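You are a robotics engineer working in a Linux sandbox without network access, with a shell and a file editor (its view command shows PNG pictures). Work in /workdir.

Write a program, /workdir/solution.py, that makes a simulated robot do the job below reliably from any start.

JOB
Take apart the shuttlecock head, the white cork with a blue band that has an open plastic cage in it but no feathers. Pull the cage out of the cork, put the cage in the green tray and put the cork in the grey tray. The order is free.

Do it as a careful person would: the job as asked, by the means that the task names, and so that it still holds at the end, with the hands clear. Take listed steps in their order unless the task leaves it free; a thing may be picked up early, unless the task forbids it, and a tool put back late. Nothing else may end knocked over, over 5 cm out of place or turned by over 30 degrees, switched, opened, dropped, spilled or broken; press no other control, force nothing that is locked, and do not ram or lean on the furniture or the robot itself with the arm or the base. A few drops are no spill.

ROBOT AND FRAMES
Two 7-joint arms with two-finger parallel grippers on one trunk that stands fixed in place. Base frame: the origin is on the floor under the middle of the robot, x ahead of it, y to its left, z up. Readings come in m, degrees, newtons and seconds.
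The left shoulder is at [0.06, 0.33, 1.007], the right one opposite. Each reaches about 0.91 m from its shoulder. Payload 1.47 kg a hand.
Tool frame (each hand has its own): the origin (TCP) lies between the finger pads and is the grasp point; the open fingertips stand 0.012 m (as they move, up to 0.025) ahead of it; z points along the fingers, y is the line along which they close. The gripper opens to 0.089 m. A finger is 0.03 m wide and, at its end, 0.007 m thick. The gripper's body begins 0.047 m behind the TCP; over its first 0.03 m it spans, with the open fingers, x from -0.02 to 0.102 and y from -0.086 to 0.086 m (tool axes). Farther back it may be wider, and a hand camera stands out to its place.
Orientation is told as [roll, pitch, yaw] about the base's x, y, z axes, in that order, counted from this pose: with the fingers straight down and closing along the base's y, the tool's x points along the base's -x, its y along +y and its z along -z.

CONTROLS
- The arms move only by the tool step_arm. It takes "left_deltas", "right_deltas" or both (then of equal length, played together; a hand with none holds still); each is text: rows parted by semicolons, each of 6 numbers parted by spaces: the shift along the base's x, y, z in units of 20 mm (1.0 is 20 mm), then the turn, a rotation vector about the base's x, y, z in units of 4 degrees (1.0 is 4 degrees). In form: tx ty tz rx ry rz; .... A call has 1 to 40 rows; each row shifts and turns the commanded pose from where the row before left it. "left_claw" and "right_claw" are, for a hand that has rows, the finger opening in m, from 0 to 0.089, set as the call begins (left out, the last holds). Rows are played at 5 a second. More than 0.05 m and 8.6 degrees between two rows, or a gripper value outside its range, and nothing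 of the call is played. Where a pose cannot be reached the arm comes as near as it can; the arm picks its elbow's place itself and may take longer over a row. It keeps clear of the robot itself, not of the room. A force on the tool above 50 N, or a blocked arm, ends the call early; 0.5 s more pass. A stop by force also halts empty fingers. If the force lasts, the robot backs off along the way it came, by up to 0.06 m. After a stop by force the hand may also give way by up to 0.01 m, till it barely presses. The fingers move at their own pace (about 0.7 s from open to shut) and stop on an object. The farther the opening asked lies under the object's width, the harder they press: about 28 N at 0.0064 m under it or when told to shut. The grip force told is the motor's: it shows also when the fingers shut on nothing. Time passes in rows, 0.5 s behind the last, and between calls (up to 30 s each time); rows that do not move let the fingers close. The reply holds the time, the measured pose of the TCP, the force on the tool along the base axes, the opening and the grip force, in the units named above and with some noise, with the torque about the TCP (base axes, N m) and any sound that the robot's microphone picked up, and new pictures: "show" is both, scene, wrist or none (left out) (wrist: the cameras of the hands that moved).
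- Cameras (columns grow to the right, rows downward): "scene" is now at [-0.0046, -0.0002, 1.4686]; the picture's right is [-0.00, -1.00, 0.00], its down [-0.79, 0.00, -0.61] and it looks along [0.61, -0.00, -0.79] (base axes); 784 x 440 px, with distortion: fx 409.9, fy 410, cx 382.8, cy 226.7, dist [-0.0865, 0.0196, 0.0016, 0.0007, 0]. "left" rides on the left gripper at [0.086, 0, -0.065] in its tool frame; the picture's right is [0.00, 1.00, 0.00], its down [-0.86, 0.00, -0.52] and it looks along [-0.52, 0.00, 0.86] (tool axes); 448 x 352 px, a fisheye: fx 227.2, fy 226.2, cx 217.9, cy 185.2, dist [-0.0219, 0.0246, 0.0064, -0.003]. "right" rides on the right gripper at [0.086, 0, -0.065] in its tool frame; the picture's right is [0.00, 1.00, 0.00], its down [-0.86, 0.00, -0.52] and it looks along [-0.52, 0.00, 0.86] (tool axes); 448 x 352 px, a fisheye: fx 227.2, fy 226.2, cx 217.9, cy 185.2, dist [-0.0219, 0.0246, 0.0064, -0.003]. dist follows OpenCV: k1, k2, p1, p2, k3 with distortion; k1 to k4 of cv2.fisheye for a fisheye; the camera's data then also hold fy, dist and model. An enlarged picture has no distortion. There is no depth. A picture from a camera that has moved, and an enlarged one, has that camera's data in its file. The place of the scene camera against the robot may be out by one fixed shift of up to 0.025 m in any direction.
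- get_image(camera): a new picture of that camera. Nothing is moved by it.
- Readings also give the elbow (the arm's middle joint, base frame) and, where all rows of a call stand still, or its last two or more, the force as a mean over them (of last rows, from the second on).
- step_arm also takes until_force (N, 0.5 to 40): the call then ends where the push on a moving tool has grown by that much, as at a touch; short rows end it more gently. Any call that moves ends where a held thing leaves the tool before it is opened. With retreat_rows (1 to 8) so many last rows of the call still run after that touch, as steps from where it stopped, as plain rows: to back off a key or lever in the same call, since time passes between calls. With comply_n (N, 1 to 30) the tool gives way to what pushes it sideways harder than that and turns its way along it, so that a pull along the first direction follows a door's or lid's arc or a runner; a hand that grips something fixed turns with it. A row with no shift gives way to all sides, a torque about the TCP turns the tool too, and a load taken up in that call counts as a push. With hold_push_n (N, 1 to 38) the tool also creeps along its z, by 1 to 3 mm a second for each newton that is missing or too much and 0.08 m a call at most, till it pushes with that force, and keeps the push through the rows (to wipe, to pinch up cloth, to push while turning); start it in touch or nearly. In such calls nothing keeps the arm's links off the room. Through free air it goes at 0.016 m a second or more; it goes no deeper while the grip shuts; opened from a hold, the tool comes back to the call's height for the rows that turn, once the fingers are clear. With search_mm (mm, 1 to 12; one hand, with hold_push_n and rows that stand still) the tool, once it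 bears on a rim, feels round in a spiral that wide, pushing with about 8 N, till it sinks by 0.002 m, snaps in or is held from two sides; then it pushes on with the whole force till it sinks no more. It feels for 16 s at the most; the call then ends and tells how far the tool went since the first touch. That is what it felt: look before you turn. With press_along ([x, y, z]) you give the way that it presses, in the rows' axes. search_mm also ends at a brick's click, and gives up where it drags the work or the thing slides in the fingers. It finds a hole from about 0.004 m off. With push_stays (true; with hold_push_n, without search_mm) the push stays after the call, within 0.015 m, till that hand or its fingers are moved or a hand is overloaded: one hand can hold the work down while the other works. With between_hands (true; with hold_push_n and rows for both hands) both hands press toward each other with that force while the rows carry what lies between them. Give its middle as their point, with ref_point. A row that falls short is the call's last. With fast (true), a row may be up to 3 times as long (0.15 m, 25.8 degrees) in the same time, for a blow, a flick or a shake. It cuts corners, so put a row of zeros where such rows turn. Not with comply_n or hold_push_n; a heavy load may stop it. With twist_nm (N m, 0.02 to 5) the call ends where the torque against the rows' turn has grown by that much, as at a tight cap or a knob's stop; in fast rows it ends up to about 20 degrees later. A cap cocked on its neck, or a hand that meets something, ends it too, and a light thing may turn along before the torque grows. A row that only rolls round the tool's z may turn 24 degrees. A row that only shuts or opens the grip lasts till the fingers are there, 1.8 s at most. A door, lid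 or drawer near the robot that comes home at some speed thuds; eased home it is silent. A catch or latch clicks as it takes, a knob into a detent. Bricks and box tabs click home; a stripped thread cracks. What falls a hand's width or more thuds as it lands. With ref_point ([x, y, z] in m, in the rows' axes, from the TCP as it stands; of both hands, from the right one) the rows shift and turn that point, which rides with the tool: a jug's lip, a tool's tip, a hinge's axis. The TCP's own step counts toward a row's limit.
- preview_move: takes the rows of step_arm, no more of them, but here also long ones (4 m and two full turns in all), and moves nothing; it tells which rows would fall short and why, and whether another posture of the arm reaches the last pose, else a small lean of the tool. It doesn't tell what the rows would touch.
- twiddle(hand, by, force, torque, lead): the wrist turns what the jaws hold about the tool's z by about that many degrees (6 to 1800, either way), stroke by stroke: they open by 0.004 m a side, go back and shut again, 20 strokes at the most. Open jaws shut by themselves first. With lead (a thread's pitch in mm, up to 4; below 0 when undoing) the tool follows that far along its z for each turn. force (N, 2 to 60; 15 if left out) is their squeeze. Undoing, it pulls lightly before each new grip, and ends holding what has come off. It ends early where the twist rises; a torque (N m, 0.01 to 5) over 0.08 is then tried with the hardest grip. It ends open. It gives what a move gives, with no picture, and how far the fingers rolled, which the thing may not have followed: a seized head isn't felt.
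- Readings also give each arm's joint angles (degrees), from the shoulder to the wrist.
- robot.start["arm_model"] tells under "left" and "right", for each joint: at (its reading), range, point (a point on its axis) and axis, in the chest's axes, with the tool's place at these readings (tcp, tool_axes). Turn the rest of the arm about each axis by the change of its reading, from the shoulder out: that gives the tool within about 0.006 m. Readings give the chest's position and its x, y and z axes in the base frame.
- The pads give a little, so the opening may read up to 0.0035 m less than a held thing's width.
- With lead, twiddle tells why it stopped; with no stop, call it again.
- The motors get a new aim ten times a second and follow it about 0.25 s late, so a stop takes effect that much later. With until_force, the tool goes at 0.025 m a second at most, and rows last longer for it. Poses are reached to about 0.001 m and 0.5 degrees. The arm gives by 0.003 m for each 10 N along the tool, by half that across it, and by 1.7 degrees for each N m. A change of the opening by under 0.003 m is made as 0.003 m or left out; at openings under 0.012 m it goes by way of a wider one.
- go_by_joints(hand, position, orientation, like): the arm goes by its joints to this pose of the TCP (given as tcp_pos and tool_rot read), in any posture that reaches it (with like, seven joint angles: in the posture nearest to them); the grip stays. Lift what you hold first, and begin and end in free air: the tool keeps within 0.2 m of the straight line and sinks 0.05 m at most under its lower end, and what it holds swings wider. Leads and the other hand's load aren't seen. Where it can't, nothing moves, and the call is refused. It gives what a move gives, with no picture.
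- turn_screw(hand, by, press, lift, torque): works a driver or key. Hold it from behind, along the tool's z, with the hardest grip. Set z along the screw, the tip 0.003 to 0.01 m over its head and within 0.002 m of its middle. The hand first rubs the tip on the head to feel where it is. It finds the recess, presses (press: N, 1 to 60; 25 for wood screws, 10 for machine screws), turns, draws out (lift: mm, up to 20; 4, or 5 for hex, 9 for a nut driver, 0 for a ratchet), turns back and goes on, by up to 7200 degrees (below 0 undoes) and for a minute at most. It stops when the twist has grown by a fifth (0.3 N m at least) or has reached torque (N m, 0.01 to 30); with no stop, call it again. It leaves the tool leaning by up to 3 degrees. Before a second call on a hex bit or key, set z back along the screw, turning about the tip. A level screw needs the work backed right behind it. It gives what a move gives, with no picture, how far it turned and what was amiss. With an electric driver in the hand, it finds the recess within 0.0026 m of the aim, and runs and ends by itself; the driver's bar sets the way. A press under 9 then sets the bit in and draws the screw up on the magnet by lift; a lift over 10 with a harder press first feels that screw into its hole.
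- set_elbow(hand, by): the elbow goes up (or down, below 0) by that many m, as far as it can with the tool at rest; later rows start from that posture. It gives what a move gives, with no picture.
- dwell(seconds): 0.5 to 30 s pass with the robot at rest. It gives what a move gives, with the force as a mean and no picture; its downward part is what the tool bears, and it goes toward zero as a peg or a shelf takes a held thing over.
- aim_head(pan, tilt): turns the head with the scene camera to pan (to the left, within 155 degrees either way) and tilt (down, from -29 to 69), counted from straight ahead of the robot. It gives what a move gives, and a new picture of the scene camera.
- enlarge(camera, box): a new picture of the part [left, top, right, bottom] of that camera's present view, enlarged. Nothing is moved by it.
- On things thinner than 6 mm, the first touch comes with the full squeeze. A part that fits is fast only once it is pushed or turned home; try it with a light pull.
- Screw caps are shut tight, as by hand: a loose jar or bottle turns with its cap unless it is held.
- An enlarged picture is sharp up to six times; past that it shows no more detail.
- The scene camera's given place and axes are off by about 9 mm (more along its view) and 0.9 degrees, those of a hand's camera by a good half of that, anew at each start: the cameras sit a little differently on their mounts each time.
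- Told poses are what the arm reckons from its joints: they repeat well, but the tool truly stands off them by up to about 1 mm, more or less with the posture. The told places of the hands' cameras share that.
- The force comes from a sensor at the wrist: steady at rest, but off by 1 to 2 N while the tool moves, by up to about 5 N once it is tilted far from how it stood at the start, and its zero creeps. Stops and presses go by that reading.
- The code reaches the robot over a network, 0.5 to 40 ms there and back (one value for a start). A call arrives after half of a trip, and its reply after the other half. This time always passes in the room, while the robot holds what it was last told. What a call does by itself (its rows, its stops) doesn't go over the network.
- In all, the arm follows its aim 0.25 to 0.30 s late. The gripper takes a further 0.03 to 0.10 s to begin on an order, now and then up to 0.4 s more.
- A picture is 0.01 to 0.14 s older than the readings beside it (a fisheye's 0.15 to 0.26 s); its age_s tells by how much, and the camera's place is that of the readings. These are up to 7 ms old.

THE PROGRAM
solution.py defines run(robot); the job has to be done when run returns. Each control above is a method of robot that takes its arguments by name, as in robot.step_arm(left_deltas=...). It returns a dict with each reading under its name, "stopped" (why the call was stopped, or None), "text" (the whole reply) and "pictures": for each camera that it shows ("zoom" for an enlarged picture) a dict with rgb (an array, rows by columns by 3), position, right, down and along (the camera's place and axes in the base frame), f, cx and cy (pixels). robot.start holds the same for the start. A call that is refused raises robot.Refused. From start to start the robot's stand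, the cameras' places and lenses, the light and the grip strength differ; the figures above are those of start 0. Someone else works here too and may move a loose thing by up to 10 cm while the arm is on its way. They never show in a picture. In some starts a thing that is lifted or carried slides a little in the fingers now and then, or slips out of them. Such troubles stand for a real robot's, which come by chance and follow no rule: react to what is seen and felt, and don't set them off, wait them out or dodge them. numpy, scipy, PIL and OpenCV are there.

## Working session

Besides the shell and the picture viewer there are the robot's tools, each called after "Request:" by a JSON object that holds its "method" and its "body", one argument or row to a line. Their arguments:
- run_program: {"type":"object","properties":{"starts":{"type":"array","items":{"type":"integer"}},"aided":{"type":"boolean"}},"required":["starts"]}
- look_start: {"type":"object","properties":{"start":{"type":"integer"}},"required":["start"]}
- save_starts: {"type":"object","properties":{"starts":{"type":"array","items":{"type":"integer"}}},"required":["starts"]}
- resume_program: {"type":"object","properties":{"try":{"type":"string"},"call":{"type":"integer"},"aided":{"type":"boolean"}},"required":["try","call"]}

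Start 0 reads:
t: 0.0
left_tcp_pos: [0.3686, 0.1317, 1.0919]
left_tool_rot: [-0.1, 0.1, -0.1]
left_force: [0.0, 0.0, 0.0]
left_ft_torque: [0.0, 0.0, 0.0]
left_gripper_width: 0.0888
left_grasp_force: 0.1
left_joint angles: [61.2, -23.6, -22.4, 117.5, -8.7, 84.5, -138.7]
left_elbow: [0.043, 0.4028, 1.295]
right_tcp_pos: [0.4256, -0.1817, 1.0158]
right_tool_rot: [-0.2, 0.0, 0.0]
right_force: [0.0, 0.0, 0.0]
right_ft_torque: [0.0, 0.0, 0.0]
right_gripper_width: 0.0888
right_grasp_force: 0.0
right_joint angles: [81.7, -26.9, -50.1, 124.5, -21.3, 74.8, -139.3]
right_elbow: [0.085, -0.4369, 1.2831]
chest position: [0.0001, -0.0001, 1.0071]
chest axes: [[1.0, -0.0002, 0.0], [0.0002, 1.0, 0.0], [0.0, 0.0, 1.0]]
head pan, tilt: [-0.2, 52.6]
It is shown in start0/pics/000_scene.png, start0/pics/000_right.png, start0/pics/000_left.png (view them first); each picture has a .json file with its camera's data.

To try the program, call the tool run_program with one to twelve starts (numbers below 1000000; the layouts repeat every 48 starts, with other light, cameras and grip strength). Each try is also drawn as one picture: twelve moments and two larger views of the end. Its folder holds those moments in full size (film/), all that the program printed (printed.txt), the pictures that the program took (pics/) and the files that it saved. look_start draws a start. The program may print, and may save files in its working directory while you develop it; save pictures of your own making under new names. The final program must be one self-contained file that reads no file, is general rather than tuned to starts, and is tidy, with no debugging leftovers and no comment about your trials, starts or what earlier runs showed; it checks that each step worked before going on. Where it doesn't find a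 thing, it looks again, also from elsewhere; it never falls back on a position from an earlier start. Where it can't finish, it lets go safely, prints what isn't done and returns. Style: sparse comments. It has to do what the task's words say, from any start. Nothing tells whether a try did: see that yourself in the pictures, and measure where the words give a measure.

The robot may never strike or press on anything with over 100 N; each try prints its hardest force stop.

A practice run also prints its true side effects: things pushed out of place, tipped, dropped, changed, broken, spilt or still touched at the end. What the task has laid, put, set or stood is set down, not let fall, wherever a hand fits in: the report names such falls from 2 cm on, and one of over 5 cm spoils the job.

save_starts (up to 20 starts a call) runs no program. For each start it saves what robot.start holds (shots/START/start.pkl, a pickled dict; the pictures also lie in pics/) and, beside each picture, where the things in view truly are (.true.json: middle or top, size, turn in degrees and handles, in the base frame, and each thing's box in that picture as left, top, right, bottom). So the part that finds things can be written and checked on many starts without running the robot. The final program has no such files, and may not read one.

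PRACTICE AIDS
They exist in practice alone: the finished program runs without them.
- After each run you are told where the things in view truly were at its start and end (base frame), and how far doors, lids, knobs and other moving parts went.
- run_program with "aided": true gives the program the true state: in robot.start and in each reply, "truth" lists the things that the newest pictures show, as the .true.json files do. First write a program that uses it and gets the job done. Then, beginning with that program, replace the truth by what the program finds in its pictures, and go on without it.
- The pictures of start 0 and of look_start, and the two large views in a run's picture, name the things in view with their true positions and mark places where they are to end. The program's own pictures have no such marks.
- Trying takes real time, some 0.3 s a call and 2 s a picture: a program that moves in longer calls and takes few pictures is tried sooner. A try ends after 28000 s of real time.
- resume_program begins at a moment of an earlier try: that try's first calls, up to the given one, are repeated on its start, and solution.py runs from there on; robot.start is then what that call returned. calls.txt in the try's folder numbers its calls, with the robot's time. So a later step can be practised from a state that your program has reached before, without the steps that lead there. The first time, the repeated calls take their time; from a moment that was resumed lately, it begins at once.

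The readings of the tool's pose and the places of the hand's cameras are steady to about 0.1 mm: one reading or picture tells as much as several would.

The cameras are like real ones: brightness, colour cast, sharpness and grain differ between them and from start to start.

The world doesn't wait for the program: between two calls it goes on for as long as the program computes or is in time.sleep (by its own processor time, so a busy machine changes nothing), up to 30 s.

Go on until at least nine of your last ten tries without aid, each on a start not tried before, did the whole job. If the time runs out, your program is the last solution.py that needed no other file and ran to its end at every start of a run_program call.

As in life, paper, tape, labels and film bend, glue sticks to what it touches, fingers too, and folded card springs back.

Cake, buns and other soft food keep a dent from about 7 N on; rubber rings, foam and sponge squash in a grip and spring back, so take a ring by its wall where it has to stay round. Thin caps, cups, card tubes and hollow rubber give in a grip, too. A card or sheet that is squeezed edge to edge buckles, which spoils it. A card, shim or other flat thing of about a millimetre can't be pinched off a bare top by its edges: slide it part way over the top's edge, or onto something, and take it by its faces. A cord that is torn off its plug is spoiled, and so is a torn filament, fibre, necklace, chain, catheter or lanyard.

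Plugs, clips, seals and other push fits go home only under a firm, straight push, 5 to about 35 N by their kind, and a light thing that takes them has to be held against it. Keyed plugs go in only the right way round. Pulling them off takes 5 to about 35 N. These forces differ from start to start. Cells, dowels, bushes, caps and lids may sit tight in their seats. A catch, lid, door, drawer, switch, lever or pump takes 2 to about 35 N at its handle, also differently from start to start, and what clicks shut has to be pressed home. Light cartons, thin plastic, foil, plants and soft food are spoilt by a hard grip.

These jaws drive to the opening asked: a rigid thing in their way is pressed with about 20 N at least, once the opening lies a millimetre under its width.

```bash
cd /workdir; ls -laR . | head -50; for f in start0/pics/*.json; do echo $f; cat $f; echo; done; nproc; python3 -c "import cv2, scipy, numpy; print(cv2.__version__, scipy.__version__, numpy.__version__)"
```

```text
.:
total 16
drwxr-xr-x  4 agent agent 4096 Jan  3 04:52 .
drwxr-xr-x 22 root  root  4096 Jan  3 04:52 ..
drwxr-xr-x  2 agent agent 4096 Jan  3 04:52 pics
drwxr-xr-x  3 agent agent 4096 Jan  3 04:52 start0

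./pics:
total 8
drwxr-xr-x 2 agent agent 4096 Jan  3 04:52 .
drwxr-xr-x 4 agent agent 4096 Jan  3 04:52 ..

./start0:
total 12
drwxr-xr-x 3 agent agent 4096 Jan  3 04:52 .
drwxr-xr-x 4 agent agent 4096 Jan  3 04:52 ..
drwxr-xr-x 2 agent agent 4096 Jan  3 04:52 pics

./start0/pics:
total 916
drwxr-xr-x 2 agent agent   4096 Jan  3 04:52 .
drwxr-xr-x 3 agent agent   4096 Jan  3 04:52 ..
-rw-r--r-- 1 agent agent    272 Jan  1  1970 000_left.json
-rw-r--r-- 1 agent agent 207034 Jan  1  1970 000_left.png
-rw-r--r-- 1 agent agent    272 Jan  1  1970 000_right.json
-rw-r--r-- 1 agent agent 223304 Jan  1  1970 000_right.png
-rw-r--r-- 1 agent agent    276 Jan  1  1970 000_scene.json
-rw-r--r-- 1 agent agent 479466 Jan  1  1970 000_scene.png
start0/pics/000_left.json
{"position": [0.2833, 0.1311, 1.1568], "right": [0.0007, 1.0, -0.0013], "down": [0.8562, 0.0001, 0.5165], "along": [0.5165, -0.0015, -0.8562], "f": 227.2, "cx": 217.9, "cy": 185.2, "fy": 226.2, "dist": [-0.0219, 0.0246, 0.0064, -0.003], "model": "fisheye", "age_s": 0.172}
start0/pics/000_right.json
{"position": [0.338, -0.1825, 1.0797], "right": [-0.001, 1.0, -0.0031], "down": [0.8556, 0.0025, 0.5177], "along": [0.5177, -0.0021, -0.8556], "f": 227.2, "cx": 217.9, "cy": 185.2, "fy": 226.2, "dist": [-0.0219, 0.0246, 0.0064, -0.003], "model": "fisheye", "age_s": 0.202}
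start0/pics/000_scene.json
{"position": [-0.0046, -0.0002, 1.4686], "right": [-0.0031, -1.0, 0.0], "down": [-0.7946, 0.0025, -0.6071], "along": [0.6071, -0.0019, -0.7946], "f": 409.9, "cx": 382.8, "cy": 226.7, "fy": 410.0, "dist": [-0.0865, 0.0196, 0.0016, 0.0007, 0], "model": "radial", "age_s": 0.026}
2
4.12.0 1.16.1 2.3.5
```

View /workdir/start0/pics/000_scene.png

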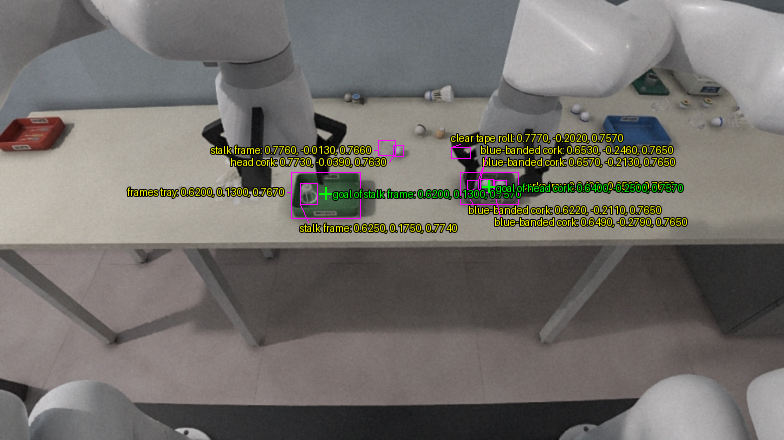

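View /workdir/start0/pics/000_right.png

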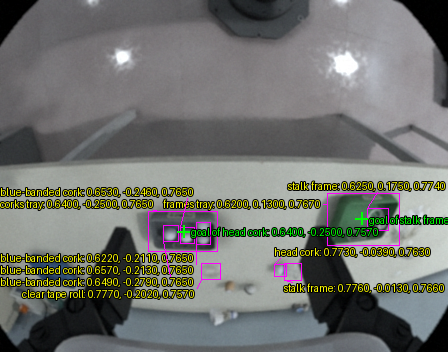

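View /workdir/start0/pics/000_left.png

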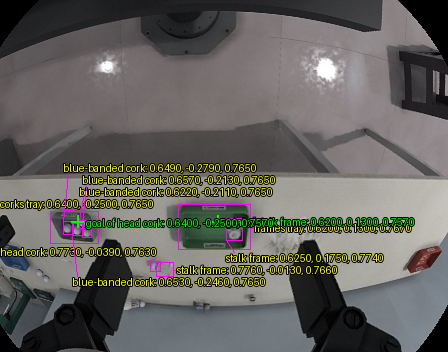

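Request:
{"method": "save_starts", "body": {
  "starts": [0,1,2,3,4,5,6,7,8,9,10,11,12,13,14,15,16,17,18,19]
}}

```text
shots/0: start.pkl, pics/000_scene.true.json, pics/000_right.true.json, pics/000_left.true.json
shots/1: start.pkl, pics/000_scene.true.json, pics/000_right.true.json, pics/000_left.true.json
shots/2: start.pkl, pics/000_scene.true.json, pics/000_right.true.json, pics/000_left.true.json
shots/3: start.pkl, pics/000_scene.true.json, pics/000_right.true.json, pics/000_left.true.json
shots/4: start.pkl, pics/000_scene.true.json, pics/000_right.true.json, pics/000_left.true.json
shots/5: start.pkl, pics/000_scene.true.json, pics/000_right.true.json, pics/000_left.true.json
shots/6: start.pkl, pics/000_scene.true.json, pics/000_right.true.json, pics/000_left.true.json
shots/7: start.pkl, pics/000_scene.true.json, pics/000_right.true.json, pics/000_left.true.json
shots/8: start.pkl, pics/000_scene.true.json, pics/000_right.true.json, pics/000_left.true.json
shots/9: start.pkl, pics/000_scene.true.json, pics/000_right.true.json, pics/000_left.true.json
shots/10: start.pkl, pics/000_scene.true.json, pics/000_right.true.json, pics/000_left.true.json
shots/11: start.pkl, pics/000_scene.true.json, pics/000_right.true.json, pics/000_left.true.json
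shots/12: start.pkl, pics/000_scene.true.json, pics/000_right.true.json, pics/000_left.true.json
shots/13: start.pkl, pics/000_scene.true.json, pics/000_right.true.json, pics/000_left.true.json
shots/14: start.pkl, pics/000_scene.true.json, pics/000_right.true.json, pics/000_left.true.json
shots/15: start.pkl, pics/000_scene.true.json, pics/000_right.true.json, pics/000_left.true.json
shots/16: start.pkl, pics/000_scene.true.json, pics/000_right.true.json, pics/000_left.true.json
shots/17: start.pkl, pics/000_scene.true.json, pics/000_right.true.json, pics/000_left.true.json
shots/18: start.pkl, pics/000_scene.true.json, pics/000_right.true.json, pics/000_left.true.json
shots/19: start.pkl, pics/000_scene.true.json, pics/000_right.true.json, pics/000_left.true.json
```

Request:
{"method": "look_start", "body": {
  "start": 1
}}

```text
t: 0.0
left_tcp_pos: [0.4801, 0.2612, 1.0216]
left_tool_rot: [0.0, 0.0, 0.0]
left_force: [0.0, 0.0, 0.0]
left_ft_torque: [0.0, 0.0, 0.0]
left_gripper_width: 0.0888
left_grasp_force: 0.1
left_joint angles: [76.3, -21.4, -58.3, 118.1, -18.8, 74.4, -154.9]
left_elbow: [0.0839, 0.42, 1.29]
right_tcp_pos: [0.4095, -0.2156, 1.0559]
right_tool_rot: [0.0, 0.0, 0.0]
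right_force: [0.0, 0.0, 0.0]
right_ft_torque: [0.0, 0.0, 0.0]
right_gripper_width: 0.0888
right_grasp_force: 0.1
right_joint angles: [78.7, -34.8, -45.7, 122.5, -24.2, 83.9, -138.7]
right_elbow: [0.0701, -0.4719, 1.2692]
chest position: [0.0, 0.0001, 1.007]
chest axes: [[1.0, -0.0002, 0.0], [0.0002, 1.0, 0.0], [0.0, 0.0, 1.0]]
head pan, tilt: [-1.7, 40.4]
pictures: runs/002_start1/pics/000_scene.png, runs/002_start1/pics/000_right.png, runs/002_start1/pics/000_left.png
```

Request:
{"method": "save_starts", "body": {
  "starts": [20,21,22,23,24,25,26,27,28,29,30,31,32,33,34,35]
}}

```text
shots/20: start.pkl, pics/000_scene.true.json, pics/000_right.true.json, pics/000_left.true.json
shots/21: start.pkl, pics/000_scene.true.json, pics/000_right.true.json, pics/000_left.true.json
shots/22: start.pkl, pics/000_scene.true.json, pics/000_right.true.json, pics/000_left.true.json
shots/23: start.pkl, pics/000_scene.true.json, pics/000_right.true.json, pics/000_left.true.json
shots/24: start.pkl, pics/000_scene.true.json, pics/000_right.true.json, pics/000_left.true.json
shots/25: start.pkl, pics/000_scene.true.json, pics/000_right.true.json, pics/000_left.true.json
shots/26: start.pkl, pics/000_scene.true.json, pics/000_right.true.json, pics/000_left.true.json
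shots/27: start.pkl, pics/000_scene.true.json, pics/000_right.true.json, pics/000_left.true.json
shots/28: start.pkl, pics/000_scene.true.json, pics/000_right.true.json, pics/000_left.true.json
shots/29: start.pkl, pics/000_scene.true.json, pics/000_right.true.json, pics/000_left.true.json
shots/30: start.pkl, pics/000_scene.true.json, pics/000_right.true.json, pics/000_left.true.json
shots/31: start.pkl, pics/000_scene.true.json, pics/000_right.true.json, pics/000_left.true.json
shots/32: start.pkl, pics/000_scene.true.json, pics/000_right.true.json, pics/000_left.true.json
shots/33: start.pkl, pics/000_scene.true.json, pics/000_right.true.json, pics/000_left.true.json
shots/34: start.pkl, pics/000_scene.true.json, pics/000_right.true.json, pics/000_left.true.json
shots/35: start.pkl, pics/000_scene.true.json, pics/000_right.true.json, pics/000_left.true.json
```

```bash
cd /workdir; ls shots/0 shots/0/pics; cat shots/0/pics/000_scene.true.json; echo; python3 -c "
import pickle
d=pickle.load(open('shots/0/start.pkl','rb'))
for k,v in d.items():
    if k=='pictures':
        for c,p in v.items(): print(c,{a:(b if a!='rgb' else b.shape) for a,b in p.items()})
    else: print(repr(k),repr(v))
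"
```

```text
shots/0:
pics
start.pkl

shots/0/pics:
000_left.json
000_left.png
000_left.true.json
000_right.json
000_right.png
000_right.true.json
000_scene.json
000_scene.png
000_scene.true.json
{"time_s": 0.0, "things": [{"name": "head cork", "centre": [0.773, -0.039, 0.763], "size": [0.026, 0.026, 0.023], "yaw": 84.0, "tilt": 81, "foot_top_z": [0.748, 0.777], "box": [393, 145, 403, 156]}, {"name": "stalk frame", "centre": [0.776, -0.013, 0.766], "size": [0.039, 0.039, 0.04], "yaw": 84.0, "tilt": 81, "foot_top_z": [0.744, 0.789], "box": [378, 140, 395, 155]}, {"name": "frames tray", "centre": [0.62, 0.13, 0.767], "size": [0.15, 0.11, 0.035], "yaw": -90.0, "tilt": 0, "foot_top_z": [0.75, 0.785], "box": [291, 172, 360, 218]}, {"name": "corks tray", "centre": [0.64, -0.25, 0.765], "size": [0.125, 0.08, 0.03], "yaw": -90.0, "tilt": 0, "foot_top_z": [0.75, 0.78], "box": [460, 172, 518, 204]}, {"name": "blue-banded cork", "centre": [0.622, -0.211, 0.765], "size": [0.026, 0.026, 0.023], "yaw": 70.0, "tilt": 180, "foot_top_z": [0.754, 0.777], "box": [468, 189, 479, 196]}, {"name": "blue-banded cork", "centre": [0.657, -0.213, 0.765], "size": [0.026, 0.026, 0.023], "yaw": -70.0, "tilt": 180, "foot_top_z": [0.754, 0.777], "box": [467, 180, 478, 189]}, {"name": "blue-banded cork", "centre": [0.653, -0.246, 0.765], "size": [0.026, 0.026, 0.023], "yaw": -55.0, "tilt": 180, "foot_top_z": [0.754, 0.777], "box": [480, 179, 493, 192]}, {"name": "blue-banded cork", "centre": [0.649, -0.279, 0.765], "size": [0.026, 0.026, 0.023], "yaw": -40.0, "tilt": 180, "foot_top_z": [0.754, 0.777], "box": [494, 180, 506, 193]}, {"name": "stalk frame", "centre": [0.625, 0.175, 0.774], "size": [0.039, 0.039, 0.04], "yaw": -90.0, "tilt": 180, "foot_top_z": [0.754, 0.794], "box": [300, 183, 317, 204]},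 {"name": "clear tape roll", "centre": [0.777, -0.202, 0.757], "size": [0.046, 0.046, 0.014], "yaw": -90.0, "tilt": 0, "foot_top_z": [0.75, 0.764], "box": [451, 147, 470, 158]}]}
'stopped' None
'text' 't: 0.0\nleft_tcp_pos: [0.3686, 0.1317, 1.0919]\nleft_tool_rot: [-0.1, 0.1, -0.1]\nleft_force: [0.0, 0.0, 0.0]\nleft_ft_torque: [0.0, 0.0, 0.0]\nleft_gripper_width: 0.0888\nleft_grasp_force: 0.1\nleft_joint angles: [61.2, -23.6, -22.4, 117.5, -8.7, 84.5, -138.7]\nleft_elbow: [0.043, 0.4028, 1.295]\nright_tcp_pos: [0.4256, -0.1817, 1.0158]\nright_tool_rot: [-0.2, 0.0, 0.0]\nright_force: [0.0, 0.0, 0.0]\nright_ft_torque: [0.0, 0.0, 0.0]\nright_gripper_width: 0.0888\nright_grasp_force: 0.0\nright_joint angles: [81.7, -26.9, -50.1, 124.5, -21.3, 74.8, -139.3]\nright_elbow: [0.085, -0.4369, 1.2831]\nchest position: [0.0001, -0.0001, 1.0071]\nchest axes: [[1.0, -0.0002, 0.0], [0.0002, 1.0, 0.0], [0.0, 0.0, 1.0]]\nhead pan, tilt: [-0.2, 52.6]'
't' 0.0
'left_tcp_pos' [0.3686, 0.1317, 1.0919]
'left_tool_rot' [-0.1, 0.1, -0.1]
'left_force' [0.0, 0.0, 0.0]
'left_ft_torque' [0.0, 0.0, 0.0]
'left_gripper_width' 0.0888
'left_grasp_force' 0.1
'left_joint angles' [61.2, -23.6, -22.4, 117.5, -8.7, 84.5, -138.7]
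'left_elbow' [0.043, 0.4028, 1.295]
'right_tcp_pos' [0.4256, -0.1817, 1.0158]
'right_tool_rot' [-0.2, 0.0, 0.0]
'right_force' [0.0, 0.0, 0.0]
'right_ft_torque' [0.0, 0.0, 0.0]
'right_gripper_width' 0.0888
'right_grasp_force' 0.0
'right_joint angles' [81.7, -26.9, -50.1, 124.5, -21.3, 74.8, -139.3]
'right_elbow' [0.085, -0.4369, 1.2831]
'chest position' [0.0001, -0.0001, 1.0071]
'chest axes' [[1.0, -0.0002, 0.0], [0.0002, 1.0, 0.0], [0.0, 0.0, 1.0]]
'head pan, tilt' [-0.2, 52.6]
scene {'position': array([-4.6000e-03, -2.0000e-04,  1.4686e+00]), 'right': array([-0.0031, -1.    ,  0.    ]), 'down': array([-0.7946,  0.0025, -0.6071]), 'along': array([ 0.6071, -0.0019, -0.7946]), 'f': 409.9, 'cx': 382.8, 'cy': 226.7, 'fy': 410.0, 'dist': array([-0.0865,  0.0196,  0.0016,  0.0007,  0.    ]), 'model': 'radial', 'age_s': 0.026, 'rgb': (440, 784, 3)}
right {'position': array([ 0.338 , -0.1825,  1.0797]), 'right': array([-0.001 ,  1.    , -0.0031]), 'down': array([0.8556, 0.0025, 0.5177]), 'along': array([ 0.5177, -0.0021, -0.8556]), 'f': 227.2, 'cx': 217.9, 'cy': 185.2, 'fy': 226.2, 'dist': array([-0.0219,  0.0246,  0.0064, -0.003 ]), 'model': 'fisheye', 'age_s': 0.202, 'rgb': (352, 448, 3)}
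left {'position': array([0.2833, 0.1311, 1.1568]), 'right': array([ 7.0e-04,  1.0e+00, -1.3e-03]), 'down': array([8.562e-01, 1.000e-04, 5.165e-01]), 'along': array([ 0.5165, -0.0015, -0.8562]), 'f': 227.2, 'cx': 217.9, 'cy': 185.2, 'fy': 226.2, 'dist': array([-0.0219,  0.0246,  0.0064, -0.003 ]), 'model': 'fisheye', 'age_s': 0.172, 'rgb': (352, 448, 3)}
'arm_model' {'left': {'at': [61.19, -23.59, -22.39, 117.52, -8.71, 84.52, -138.72], 'range': [[-175.0, 175.0], [-116.0, 118.0], [-175.0, 175.0], [-3.0, 181.0], [-175.0, 175.0], [-95.0, 178.0], [-175.0, 175.0]], 'point': [[0.06, 0.33, 0.0], [0.06, 0.33, 0.0], [0.0035, 0.4327, 0.2685], [0.0425, 0.4034, 0.2879], [0.3117, 0.1822, 0.3315], [0.3117, 0.1822, 0.3315], [0.3687, 0.1319, 0.2346]], 'axis': [[0.0, 0.0, -1.0], [0.8762, 0.4819, 0.0], [0.1929, -0.3507, -0.9164], [0.6419, 0.7515, -0.1525], [-0.7473, 0.6577, 0.0953], [0.6605, 0.7508, -0.0018], [0.001, 0.0015, 1.0]], 'slides': [False, False, False, False, False, False, False], 'tcp': [0.3685, 0.1317, 0.0848], 'tool_axes': [[-1.0, 0.001, 0.001], [0.001, 1.0, -0.0015], [-0.001, -0.0015, -1.0]]}, 'right': {'at': [81.68, -26.95, -50.05, 124.46, -21.27, 74.76, -139.27], 'range': [[-175.0, 175.0], [-116.0, 118.0], [-175.0, 175.0], [-3.0, 181.0], [-175.0, 175.0], [-95.0, 178.0], [-175.0, 175.0]], 'point': [[0.06, -0.33, 0.0], [0.06, -0.33, 0.0], [0.0408, -0.4614, 0.2612], [0.085, -0.4375, 0.2765], [0.368, -0.2306, 0.2556], [0.368, -0.2306, 0.2556], [0.4256, -0.1813, 0.1585]], 'axis': [[0.0, 0.0, 1.0], [-0.9895, 0.1447, 0.0], [-0.0656, -0.4484, 0.8914], [-0.5364, 0.7691, 0.3474], [0.7308, 0.6292, -0.2645], [-0.653, 0.7574, -0.0025], [0.0004, -0.003, -1.0]], 'slides': [False, False, False, False, False, False, False], 'tcp': [0.4256, -0.1818, 0.0087], 'tool_axes': [[-1.0, -0.0007, -0.0004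], [-0.0007, 1.0, -0.003], [0.0004, -0.003, -1.0]]}}
```

View /workdir/runs/002_start1/pics/000_scene.png

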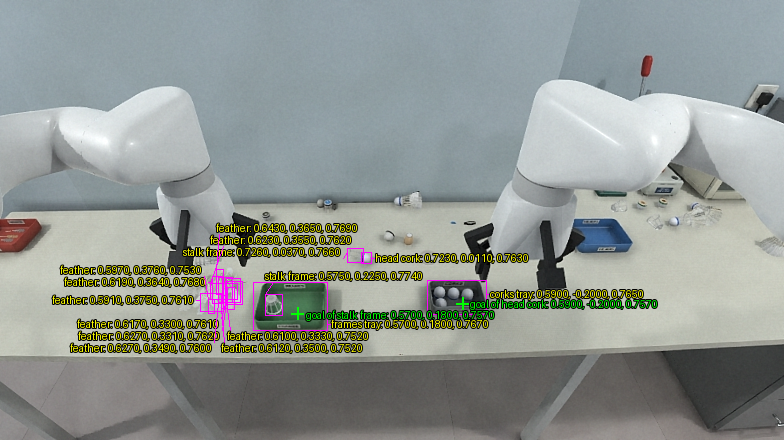

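Request:
{"method": "save_starts", "body": {
  "starts": [36,37,38,39,40,41,42,43,44,45,46,47]
}}

```text
shots/36: start.pkl, pics/000_scene.true.json, pics/000_right.true.json, pics/000_left.true.json
shots/37: start.pkl, pics/000_scene.true.json, pics/000_right.true.json, pics/000_left.true.json
shots/38: start.pkl, pics/000_scene.true.json, pics/000_right.true.json, pics/000_left.true.json
shots/39: start.pkl, pics/000_scene.true.json, pics/000_right.true.json, pics/000_left.true.json
shots/40: start.pkl, pics/000_scene.true.json, pics/000_right.true.json, pics/000_left.true.json
shots/41: start.pkl, pics/000_scene.true.json, pics/000_right.true.json, pics/000_left.true.json
shots/42: start.pkl, pics/000_scene.true.json, pics/000_right.true.json, pics/000_left.true.json
shots/43: start.pkl, pics/000_scene.true.json, pics/000_right.true.json, pics/000_left.true.json
shots/44: start.pkl, pics/000_scene.true.json, pics/000_right.true.json, pics/000_left.true.json
shots/45: start.pkl, pics/000_scene.true.json, pics/000_right.true.json, pics/000_left.true.json
shots/46: start.pkl, pics/000_scene.true.json, pics/000_right.true.json, pics/000_left.true.json
shots/47: start.pkl, pics/000_scene.true.json, pics/000_right.true.json, pics/000_left.true.json
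```

```bash
cd /workdir; cat > tab.py <<'E'
import json,pickle,glob
for s in range(36):
    th={}
    for c in ['scene','left','right']:
        for t in json.load(open(f'shots/{s}/pics/000_{c}.true.json'))['things']:
            th[(t['name'],tuple(t['centre']))]=t
    d=pickle.load(open(f'shots/{s}/start.pkl','rb'))
    print(s,d['head pan, tilt'],d['left_tcp_pos'],d['right_tcp_pos'],d['chest position'])
    for k,t in th.items():
        if t['name'] in('feather',): continue
        if t['name']=='blue-banded cork': continue
        print('    ',t['name'],t['centre'],t['size'],t['yaw'],t['tilt'])
    print('     ncork',sum(t['name']=='blue-banded cork' for t in th.values()))
E
python3 tab.py | head -150
```

```text
0 [-0.2, 52.6] [0.3686, 0.1317, 1.0919] [0.4256, -0.1817, 1.0158] [0.0001, -0.0001, 1.0071]
     head cork [0.773, -0.039, 0.763] [0.026, 0.026, 0.023] 84.0 81
     stalk frame [0.776, -0.013, 0.766] [0.039, 0.039, 0.04] 84.0 81
     frames tray [0.62, 0.13, 0.767] [0.15, 0.11, 0.035] -90.0 0
     corks tray [0.64, -0.25, 0.765] [0.125, 0.08, 0.03] -90.0 0
     stalk frame [0.625, 0.175, 0.774] [0.039, 0.039, 0.04] -90.0 180
     clear tape roll [0.777, -0.202, 0.757] [0.046, 0.046, 0.014] -90.0 0
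     ncork 4
1 [-1.7, 40.4] [0.4801, 0.2612, 1.0216] [0.4095, -0.2156, 1.0559] [0.0, 0.0001, 1.007]
     head cork [0.723, 0.011, 0.763] [0.026, 0.026, 0.023] 84.0 81
     stalk frame [0.726, 0.037, 0.766] [0.039, 0.039, 0.04] 84.0 81
     frames tray [0.57, 0.18, 0.767] [0.15, 0.11, 0.035] -90.0 0
     corks tray [0.59, -0.2, 0.765] [0.125, 0.08, 0.03] -90.0 0
     stalk frame [0.575, 0.225, 0.774] [0.039, 0.039, 0.04] -90.0 180
     ncork 0
2 [-16.8, 50.0] [0.3596, 0.1545, 1.0976] [0.4321, -0.1659, 1.016] [-0.0, 0.0, 1.007]
     head cork [0.823, 0.011, 0.763] [0.026, 0.026, 0.023] 84.0 81
     stalk frame [0.826, 0.037, 0.766] [0.039, 0.039, 0.04] 84.0 81
     frames tray [0.67, 0.18, 0.767] [0.15, 0.11, 0.035] -90.0 0
     corks tray [0.69, -0.2, 0.765] [0.125, 0.08, 0.03] -90.0 0
     ncork 4
3 [3.6, 57.0] [0.4329, 0.1625, 0.998] [0.5744, -0.2923, 0.9966] [0.0002, 0.0, 1.0069]
     head cork [0.773, 0.011, 0.763] [0.026, 0.026, 0.023] 84.0 81
     stalk frame [0.776, 0.037, 0.766] [0.039, 0.039, 0.04] 84.0 81
     frames tray [0.62, 0.18, 0.767] [0.15, 0.11, 0.035] -90.0 0
     corks tray [0.64, -0.2, 0.765] [0.125, 0.08, 0.03] -90.0 0
     stalk frame [0.625, 0.225, 0.774] [0.039, 0.039, 0.04] -90.0 180
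     clear tape roll [0.777, -0.152, 0.757] [0.046, 0.046, 0.014] -90.0 0
     ncork 4
4 [-10.1, 35.7] [0.4299, 0.1729, 1.0691] [0.438, -0.15, 1.0688] [0.0, -0.0002, 1.0067]
     head cork [0.773, 0.061, 0.763] [0.026, 0.026, 0.023] 84.0 81
     stalk frame [0.776, 0.087, 0.766] [0.039, 0.039, 0.04] 84.0 81
     frames tray [0.62, 0.23, 0.767] [0.15, 0.11, 0.035] -90.0 0
     corks tray [0.64, -0.15, 0.765] [0.125, 0.08, 0.03] -90.0 0
     stalk frame [0.625, 0.275, 0.774] [0.039, 0.039, 0.04] -90.0 180
     ncork 4
5 [-8.8, 51.0] [0.3676, 0.1366, 1.0798] [0.4274, -0.2399, 1.0326] [0.0, -0.0001, 1.0069]
     head cork [0.773, -0.039, 0.763] [0.026, 0.026, 0.023] 84.0 81
     stalk frame [0.776, -0.013, 0.766] [0.039, 0.039, 0.04] 84.0 81
     frames tray [0.62, 0.13, 0.767] [0.15, 0.11, 0.035] -90.0 0
     corks tray [0.64, -0.25, 0.765] [0.125, 0.08, 0.03] -90.0 0
     stalk frame [0.625, 0.175, 0.774] [0.039, 0.039, 0.04] -90.0 180
     clear tape roll [0.777, -0.202, 0.757] [0.046, 0.046, 0.014] -90.0 0
     ncork 4
6 [13.4, 54.2] [0.4071, 0.2203, 1.0666] [0.4246, -0.1834, 1.0124] [-0.0002, -0.0003, 1.007]
     head cork [0.723, 0.011, 0.763] [0.026, 0.026, 0.023] 84.0 81
     stalk frame [0.726, 0.037, 0.766] [0.039, 0.039, 0.04] 84.0 81
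     frames tray [0.57, 0.18, 0.767] [0.15, 0.11, 0.035] -90.0 0
     corks tray [0.59, -0.2, 0.765] [0.125, 0.08, 0.03] -90.0 0
     stalk frame [0.575, 0.225, 0.774] [0.039, 0.039, 0.04] -90.0 180
     ncork 4
7 [-20.2, 37.2] [0.4144, 0.2051, 1.08] [0.4092, -0.2176, 1.0436] [0.0001, -0.0, 1.0069]
     head cork [0.823, 0.011, 0.763] [0.026, 0.026, 0.023] 84.0 81
     stalk frame [0.826, 0.037, 0.766] [0.039, 0.039, 0.04] 84.0 81
     frames tray [0.67, 0.18, 0.767] [0.15, 0.11, 0.035] -90.0 0
     corks tray [0.69, -0.2, 0.765] [0.125, 0.08, 0.03] -90.0 0
     stalk frame [0.675, 0.225, 0.774] [0.039, 0.039, 0.04] -90.0 180
     ncork 4
8 [-13.7, 47.7] [0.3439, 0.1877, 1.1041] [0.3631, -0.1468, 1.0987] [0.0001, 0.0001, 1.0069]
     head cork [0.773, 0.011, 0.763] [0.026, 0.026, 0.023] 84.0 81
     stalk frame [0.776, 0.037, 0.766] [0.039, 0.039, 0.04] 84.0 81
     frames tray [0.62, 0.18, 0.767] [0.15, 0.11, 0.035] -90.0 0
     corks tray [0.64, -0.2, 0.765] [0.125, 0.08, 0.03] -90.0 0
     stalk frame [0.625, 0.225, 0.774] [0.039, 0.039, 0.04] -90.0 180
     ncork 4
9 [-12.2, 36.2] [0.3605, 0.1531, 1.0992] [0.4474, -0.1184, 1.0444] [-0.0001, 0.0, 1.007]
     head cork [0.773, 0.061, 0.763] [0.026, 0.026, 0.023] 84.0 81
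     stalk frame [0.776, 0.087, 0.766] [0.039, 0.039, 0.04] 84.0 81
     frames tray [0.62, 0.23, 0.767] [0.15, 0.11, 0.035] -90.0 0
     corks tray [0.64, -0.15, 0.765] [0.125, 0.08, 0.03] -90.0 0
     stalk frame [0.625, 0.275, 0.774] [0.039, 0.039, 0.04] -90.0 180
     clear tape roll [0.777, -0.102, 0.757] [0.046, 0.046, 0.014] -90.0 0
     ncork 4
10 [11.3, 54.2] [0.4266, 0.1817, 1.0261] [0.4272, -0.1774, 1.0248] [0.0, 0.0002, 1.007]
     head cork [0.773, -0.039, 0.763] [0.026, 0.026, 0.023] 84.0 81
     stalk frame [0.776, -0.013, 0.766] [0.039, 0.039, 0.04] 84.0 81
     frames tray [0.62, 0.13, 0.767] [0.15, 0.11, 0.035] -90.0 0
     corks tray [0.64, -0.25, 0.765] [0.125, 0.08, 0.03] -90.0 0
     stalk frame [0.625, 0.175, 0.774] [0.039, 0.039, 0.04] -90.0 180
     ncork 4
11 [16.7, 57.6] [0.3527, 0.1711, 1.1039] [0.4154, -0.2047, 1.0418] [0.0, 0.0, 1.0072]
     head cork [0.723, 0.011, 0.763] [0.026, 0.026, 0.023] 84.0 81
     stalk frame [0.726, 0.037, 0.766] [0.039, 0.039, 0.04] 84.0 81
     frames tray [0.57, 0.18, 0.767] [0.15, 0.11, 0.035] -90.0 0
     corks tray [0.59, -0.2, 0.765] [0.125, 0.08, 0.03] -90.0 0
     stalk frame [0.575, 0.225, 0.774] [0.039, 0.039, 0.04] -90.0 180
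     clear tape roll [0.727, -0.152, 0.757] [0.046, 0.046, 0.014] -90.0 0
     ncork 4
12 [13.2, 49.9] [0.4134, 0.2091, 1.0746] [0.4119, -0.2112, 1.0706] [0.0001, -0.0, 1.007]
     head cork [0.823, 0.011, 0.763] [0.026, 0.026, 0.023] 84.0 81
     stalk frame [0.826, 0.037, 0.766] [0.039, 0.039, 0.04] 84.0 81
     frames tray [0.67, 0.18, 0.767] [0.15, 0.11, 0.035] -90.0 0
     corks tray [0.69, -0.2, 0.765] [0.125, 0.08, 0.03] -90.0 0
     stalk frame [0.675, 0.225, 0.774] [0.039, 0.039, 0.04] -90.0 180
     ncork 4
13 [15.2, 55.6] [0.3655, 0.1405, 1.0892] [0.4391, -0.1473, 1.0092] [0.0001, -0.0002, 1.0071]
     head cork [0.773, 0.011, 0.763] [0.026, 0.026, 0.023] 84.0 81
     stalk frame [0.776, 0.037, 0.766] [0.039, 0.039, 0.04] 84.0 81
     frames tray [0.62, 0.18, 0.767] [0.15, 0.11, 0.035] -90.0 0
     corks tray [0.64, -0.2, 0.765] [0.125, 0.08, 0.03] -90.0 0
     stalk frame [0.625, 0.225, 0.774] [0.039, 0.039, 0.04] -90.0 180
     clear tape roll [0.777, -0.152, 0.757] [0.046, 0.046, 0.014] -90.0 0
     ncork 4
14 [8.8, 52.3] [0.3442, 0.1865, 1.1038] [0.3618, -0.1513, 1.0827] [-0.0001, -0.0001, 1.0068]
     head cork [0.773, 0.061, 0.763] [0.026, 0.026, 0.023] 84.0 81
     stalk frame [0.776, 0.087, 0.766] [0.039, 0.039, 0.04] 84.0 81
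     frames tray [0.62, 0.23, 0.767] [0.15, 0.11, 0.035] -90.0 0
     corks tray [0.64, -0.15, 0.765] [0.125, 0.08, 0.03] -90.0 0
     stalk frame [0.625, 0.275, 0.774] [0.039, 0.039, 0.04] -90.0 180
     ncork 4
15 [-16.3, 54.7] [0.4484, 0.1138, 1.0364] [0.4081, -0.2176, 1.0711] [-0.0, 0.0001, 1.0069]
     head cork [0.773, -0.039, 0.763] [0.026, 0.026, 0.023] 84.0 81
     stalk frame [0.776, -0.013, 0.766] [0.039, 0.039, 0.04] 84.0 81
     frames tray [0.62, 0.13, 0.767] [0.15, 0.11, 0.035] -90.0 0
     corks tray [0.64, -0.25, 0.765] [0.125, 0.08, 0.03] -90.0 0
     stalk frame [0.625, 0.175, 0.774] [0.039, 0.039, 0.04] -90.0 180
     ncork 4
16 [3.4, 38.5] [0.4328, 0.1633, 1.0536] [0.4376, -0.1494, 1.0347] [0.0001, -0.0001, 1.007]
     head cork [0.723, 0.011, 0.763] [0.026, 0.026, 0.023] 84.0 81
     stalk frame [0.726, 0.037, 0.766] [0.039, 0.039, 0.04] 84.0 81
     frames tray [0.57, 0.18, 0.767] [0.15, 0.11, 0.035] -90.0 0
     corks tray [0.59, -0.2, 0.765] [0.125, 0.08, 0.03] -90.0 0
     stalk frame [0.575, 0.225, 0.774] [0.039, 0.039, 0.04] -90.0 180
     ncork 4
17 [1.1, 39.2] [0.3638, 0.1461, 1.0852] [0.3591, -0.157, 1.0852] [-0.0, -0.0001, 1.0068]
     head cork [0.823, 0.011, 0.763] [0.026, 0.026, 0.023] 84.0 81
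     stalk frame [0.826, 0.037, 0.766] [0.039, 0.039, 0.04] 84.0 81
     frames tray [0.67, 0.18, 0.767] [0.15, 0.11, 0.035] -90.0 0
     corks tray [0.69, -0.2, 0.765] [0.125, 0.08, 0.03] -90.0 0
     stalk frame [0.675, 0.225, 0.774] [0.039, 0.039, 0.04] -90.0 180
     ncork 1
18 [18.2, 47.9] [0.3615, 0.1497, 1.099] [0.4242, -0.185, 1.0752] [0.0001, -0.0, 1.007]
     head cork [0.773, 0.011, 0.763] [0.026, 0.026, 0.023] 84.0 81
     stalk frame [0.776, 0.037, 0.766] [0.039, 0.039, 0.04] 84.0 81
     frames tray [0.62, 0.18, 0.767] [0.15, 0.11, 0.035] -90.0 0
     corks tray [0.64, -0.2, 0.765] [0.125, 0.08, 0.03] -90.0 0
     stalk frame [0.625, 0.225, 0.774] [0.039, 0.039, 0.04] -90.0 180
     ncork 4
19 [-4.0, 33.9] [0.3541, 0.1668, 1.1025] [0.3712, -0.126, 1.1019] [-0.0001, -0.0001, 1.0068]
     head cork [0.773, 0.061, 0.763] [0.026, 0.026, 0.023] 84.0 81
     stalk frame [0.776, 0.087, 0.766] [0.039, 0.039, 0.04] 84.0 81
     frames tray [0.62, 0.23, 0.767] [0.15, 0.11, 0.035] -90.0 0
     corks tray [0.64, -0.15, 0.765] [0.125, 0.08, 0.03] -90.0 0
     stalk frame [0.625, 0.275, 0.774] [0.039, 0.039, 0.04] -90.0 180
     ncork 4
20 [-0.2, 56.0] [0.4435, 0.1324, 1.0073] [0.4065, -0.2216, 1.096] [-0.0002, -0.0001, 1.0068]
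     head cork [0.773, -0.039, 0.763] [0.026, 0.026, 0.023] 84.0 81
     stalk frame [0.776, -0.013, 0.766] [0.039, 0.039, 0.04] 84.0 81
     frames tray [0.62, 0.13, 0.767] [0.15, 0.11, 0.035] -90.0 0
     corks tray [0.64, -0.25, 0.765] [0.125, 0.08, 0.03] -90.0 0
```

```bash
cd /workdir; cat > tab.py <<'E'
import json,pickle,glob
for s in range(48):
    th={}
    for c in ['scene','left','right']:
        for t in json.load(open(f'shots/{s}/pics/000_{c}.true.json'))['things']:
            th[(t['name'],tuple(t['centre']))]=t
    d=pickle.load(open(f'shots/{s}/start.pkl','rb'))
    o=[]
    for k,t in th.items():
        if t['name'] in('head cork','frames tray','corks tray'): o.append((t['name'][:5],t['centre'],t['yaw']))
    print(s,o,sorted(set(t['name'] for t in th.values())-{'head cork','frames tray','corks tray','stalk frame','blue-banded cork'}), d['pictures']['scene']['f'],d['pictures']['scene']['rgb'].shape,d['pictures']['left']['f'],d['pictures']['right']['f'])
E
python3 tab.py
python3 - <<'E'
from PIL import Image
W=Image.new('RGB',(784*2,440*3))
for i,s in enumerate([0,1,2,4,9,17]):
    W.paste(Image.open(f'/workdir/shots/{s}/pics/000_scene.png'),(784*(i%2),440*(i//2)))
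W.save('/workdir/pics/m.png')
E
```

```text
0 [('head ', [0.773, -0.039, 0.763], 84.0), ('frame', [0.62, 0.13, 0.767], -90.0), ('corks', [0.64, -0.25, 0.765], -90.0)] ['clear tape roll'] 409.9 (440, 784, 3) 227.2 227.2
1 [('head ', [0.723, 0.011, 0.763], 84.0), ('frame', [0.57, 0.18, 0.767], -90.0), ('corks', [0.59, -0.2, 0.765], -90.0)] ['feather'] 389.7 (440, 784, 3) 227.2 227.2
2 [('head ', [0.823, 0.011, 0.763], 84.0), ('frame', [0.67, 0.18, 0.767], -90.0), ('corks', [0.69, -0.2, 0.765], -90.0)] [] 402.5 (440, 784, 3) 227.2 227.2
3 [('head ', [0.773, 0.011, 0.763], 84.0), ('frame', [0.62, 0.18, 0.767], -90.0), ('corks', [0.64, -0.2, 0.765], -90.0)] ['clear tape roll', 'feather'] 363.3 (440, 784, 3) 227.2 227.2
4 [('head ', [0.773, 0.061, 0.763], 84.0), ('frame', [0.62, 0.23, 0.767], -90.0), ('corks', [0.64, -0.15, 0.765], -90.0)] ['feather'] 310.5 (440, 784, 3) 227.2 227.2
5 [('head ', [0.773, -0.039, 0.763], 84.0), ('frame', [0.62, 0.13, 0.767], -90.0), ('corks', [0.64, -0.25, 0.765], -90.0)] ['clear tape roll'] 324.2 (440, 784, 3) 227.2 227.2
6 [('head ', [0.723, 0.011, 0.763], 84.0), ('frame', [0.57, 0.18, 0.767], -90.0), ('corks', [0.59, -0.2, 0.765], -90.0)] ['feather'] 406.9 (440, 784, 3) 227.2 227.2
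7 [('head ', [0.823, 0.011, 0.763], 84.0), ('frame', [0.67, 0.18, 0.767], -90.0), ('corks', [0.69, -0.2, 0.765], -90.0)] ['feather'] 312.8 (440, 784, 3) 227.2 227.2
8 [('head ', [0.773, 0.011, 0.763], 84.0), ('frame', [0.62, 0.18, 0.767], -90.0), ('corks', [0.64, -0.2, 0.765], -90.0)] [] 374.7 (440, 784, 3) 227.2 227.2
9 [('head ', [0.773, 0.061, 0.763], 84.0), ('frame', [0.62, 0.23, 0.767], -90.0), ('corks', [0.64, -0.15, 0.765], -90.0)] ['clear tape roll'] 341.2 (440, 784, 3) 227.2 227.2
10 [('head ', [0.773, -0.039, 0.763], 84.0), ('frame', [0.62, 0.13, 0.767], -90.0), ('corks', [0.64, -0.25, 0.765], -90.0)] ['feather'] 359.7 (440, 784, 3) 227.2 227.2
11 [('head ', [0.723, 0.011, 0.763], 84.0), ('frame', [0.57, 0.18, 0.767], -90.0), ('corks', [0.59, -0.2, 0.765], -90.0)] ['clear tape roll'] 373.3 (440, 784, 3) 227.2 227.2
12 [('head ', [0.823, 0.011, 0.763], 84.0), ('frame', [0.67, 0.18, 0.767], -90.0), ('corks', [0.69, -0.2, 0.765], -90.0)] ['feather'] 401.1 (440, 784, 3) 227.2 227.2
13 [('head ', [0.773, 0.011, 0.763], 84.0), ('frame', [0.62, 0.18, 0.767], -90.0), ('corks', [0.64, -0.2, 0.765], -90.0)] ['clear tape roll'] 390.6 (440, 784, 3) 227.2 227.2
14 [('head ', [0.773, 0.061, 0.763], 84.0), ('frame', [0.62, 0.23, 0.767], -90.0), ('corks', [0.64, -0.15, 0.765], -90.0)] [] 383.3 (440, 784, 3) 227.2 227.2
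15 [('head ', [0.773, -0.039, 0.763], 84.0), ('frame', [0.62, 0.13, 0.767], -90.0), ('corks', [0.64, -0.25, 0.765], -90.0)] ['feather'] 309.2 (440, 784, 3) 227.2 227.2
16 [('head ', [0.723, 0.011, 0.763], 84.0), ('frame', [0.57, 0.18, 0.767], -90.0), ('corks', [0.59, -0.2, 0.765], -90.0)] ['feather'] 401.3 (440, 784, 3) 227.2 227.2
17 [('head ', [0.823, 0.011, 0.763], 84.0), ('frame', [0.67, 0.18, 0.767], -90.0), ('corks', [0.69, -0.2, 0.765], -90.0)] [] 324.0 (440, 784, 3) 227.2 227.2
18 [('head ', [0.773, 0.011, 0.763], 84.0), ('frame', [0.62, 0.18, 0.767], -90.0), ('corks', [0.64, -0.2, 0.765], -90.0)] [] 383.9 (440, 784, 3) 227.2 227.2
19 [('head ', [0.773, 0.061, 0.763], 84.0), ('frame', [0.62, 0.23, 0.767], -90.0), ('corks', [0.64, -0.15, 0.765], -90.0)] [] 312.8 (440, 784, 3) 227.2 227.2
20 [('head ', [0.773, -0.039, 0.763], 84.0), ('frame', [0.62, 0.13, 0.767], -90.0), ('corks', [0.64, -0.25, 0.765], -90.0)] ['feather'] 311.7 (440, 784, 3) 227.2 227.2
21 [('head ', [0.723, 0.011, 0.763], 84.0), ('frame', [0.57, 0.18, 0.767], -90.0), ('corks', [0.59, -0.2, 0.765], -90.0)] ['feather'] 382.8 (440, 784, 3) 227.2 227.2
22 [('head ', [0.823, 0.011, 0.763], 84.0), ('frame', [0.67, 0.18, 0.767], -90.0), ('corks', [0.69, -0.2, 0.765], -90.0)] [] 313.4 (440, 784, 3) 227.2 227.2
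23 [('head ', [0.773, 0.011, 0.763], 84.0), ('frame', [0.62, 0.18, 0.767], -90.0), ('corks', [0.64, -0.2, 0.765], -90.0)] ['feather'] 351.8 (440, 784, 3) 227.2 227.2
24 [('head ', [0.773, 0.061, 0.763], 84.0), ('frame', [0.62, 0.23, 0.767], -90.0), ('corks', [0.64, -0.15, 0.765], -90.0)] ['feather'] 370.8 (440, 784, 3) 227.2 227.2
25 [('head ', [0.773, -0.039, 0.763], 84.0), ('frame', [0.62, 0.13, 0.767], -90.0), ('corks', [0.64, -0.25, 0.765], -90.0)] ['feather'] 390.1 (440, 784, 3) 227.2 227.2
26 [('head ', [0.723, 0.011, 0.763], 84.0), ('frame', [0.57, 0.18, 0.767], -90.0), ('corks', [0.59, -0.2, 0.765], -90.0)] [] 312.7 (440, 784, 3) 227.2 227.2
27 [('head ', [0.823, 0.011, 0.763], 84.0), ('frame', [0.67, 0.18, 0.767], -90.0), ('corks', [0.69, -0.2, 0.765], -90.0)] [] 307.4 (440, 784, 3) 227.2 227.2
28 [('head ', [0.773, 0.011, 0.763], 84.0), ('frame', [0.62, 0.18, 0.767], -90.0), ('corks', [0.64, -0.2, 0.765], -90.0)] ['feather'] 361.5 (440, 784, 3) 227.2 227.2
29 [('head ', [0.773, 0.061, 0.763], 84.0), ('frame', [0.62, 0.23, 0.767], -90.0), ('corks', [0.64, -0.15, 0.765], -90.0)] ['feather'] 327.3 (440, 784, 3) 227.2 227.2
30 [('head ', [0.773, -0.039, 0.763], 84.0), ('frame', [0.62, 0.13, 0.767], -90.0), ('corks', [0.64, -0.25, 0.765], -90.0)] ['clear tape roll'] 405.3 (440, 784, 3) 227.2 227.2
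31 [('head ', [0.723, 0.011, 0.763], 84.0), ('frame', [0.57, 0.18, 0.767], -90.0), ('corks', [0.59, -0.2, 0.765], -90.0)] ['feather'] 341.2 (440, 784, 3) 227.2 227.2
32 [('head ', [0.823, 0.011, 0.763], 84.0), ('frame', [0.67, 0.18, 0.767], -90.0), ('corks', [0.69, -0.2, 0.765], -90.0)] ['feather'] 362.6 (440, 784, 3) 227.2 227.2
33 [('head ', [0.773, 0.011, 0.763], 84.0), ('frame', [0.62, 0.18, 0.767], -90.0), ('corks', [0.64, -0.2, 0.765], -90.0)] ['clear tape roll', 'feather'] 303.2 (440, 784, 3) 227.2 227.2
34 [('head ', [0.773, 0.061, 0.763], 84.0), ('frame', [0.62, 0.23, 0.767], -90.0), ('corks', [0.64, -0.15, 0.765], -90.0)] ['feather'] 310.9 (440, 784, 3) 227.2 227.2
35 [('head ', [0.723, 0.011, 0.763], 84.0), ('frame', [0.57, 0.18, 0.767], -90.0), ('corks', [0.59, -0.2, 0.765], -90.0)] ['clear tape roll', 'feather'] 301.7 (440, 784, 3) 227.2 227.2
36 [('head ', [0.823, 0.011, 0.763], 84.0), ('frame', [0.67, 0.18, 0.767], -90.0), ('corks', [0.69, -0.2, 0.765], -90.0)] [] 355.8 (440, 784, 3) 227.2 227.2
37 [('head ', [0.773, 0.011, 0.763], 84.0), ('frame', [0.62, 0.18, 0.767], -90.0), ('corks', [0.64, -0.2, 0.765], -90.0)] [] 334.4 (440, 784, 3) 227.2 227.2
38 [('head ', [0.773, 0.061, 0.763], 84.0), ('frame', [0.62, 0.23, 0.767], -90.0), ('corks', [0.64, -0.15, 0.765], -90.0)] ['clear tape roll', 'feather'] 346.0 (440, 784, 3) 227.2 227.2
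39 [('head ', [0.773, 0.011, 0.763], 84.0), ('frame', [0.62, 0.18, 0.767], -90.0), ('corks', [0.64, -0.2, 0.765], -90.0)] ['feather'] 331.7 (440, 784, 3) 227.2 227.2
40 [('head ', [0.773, 0.061, 0.763], 84.0), ('frame', [0.62, 0.23, 0.767], -90.0), ('corks', [0.64, -0.15, 0.765], -90.0)] ['feather'] 333.8 (440, 784, 3) 227.2 227.2
41 [('head ', [0.773, 0.011, 0.763], 84.0), ('frame', [0.62, 0.18, 0.767], -90.0), ('corks', [0.64, -0.2, 0.765], -90.0)] ['clear tape roll', 'feather'] 395.1 (440, 784, 3) 227.2 227.2
42 [('head ', [0.773, 0.061, 0.763], 84.0), ('frame', [0.62, 0.23, 0.767], -90.0), ('corks', [0.64, -0.15, 0.765], -90.0)] ['feather'] 339.1 (440, 784, 3) 227.2 227.2
43 [('head ', [0.773, 0.011, 0.763], 84.0), ('frame', [0.62, 0.18, 0.767], -90.0), ('corks', [0.64, -0.2, 0.765], -90.0)] [] 350.4 (440, 784, 3) 227.2 227.2
44 [('head ', [0.773, 0.061, 0.763], 84.0), ('frame', [0.62, 0.23, 0.767], -90.0), ('corks', [0.64, -0.15, 0.765], -90.0)] [] 320.8 (440, 784, 3) 227.2 227.2
45 [('head ', [0.773, 0.061, 0.763], 84.0), ('frame', [0.62, 0.23, 0.767], -90.0), ('corks', [0.64, -0.15, 0.765], -90.0)] ['clear tape roll', 'feather'] 308.6 (440, 784, 3) 227.2 227.2
46 [('head ', [0.773, 0.061, 0.763], 84.0), ('frame', [0.62, 0.23, 0.767], -90.0), ('corks', [0.64, -0.15, 0.765], -90.0)] ['feather'] 383.3 (440, 784, 3) 227.2 227.2
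47 [('head ', [0.773, 0.061, 0.763], 84.0), ('frame', [0.62, 0.23, 0.767], -90.0), ('corks', [0.64, -0.15, 0.765], -90.0)] ['feather'] 325.5 (440, 784, 3) 227.2 227.2
```

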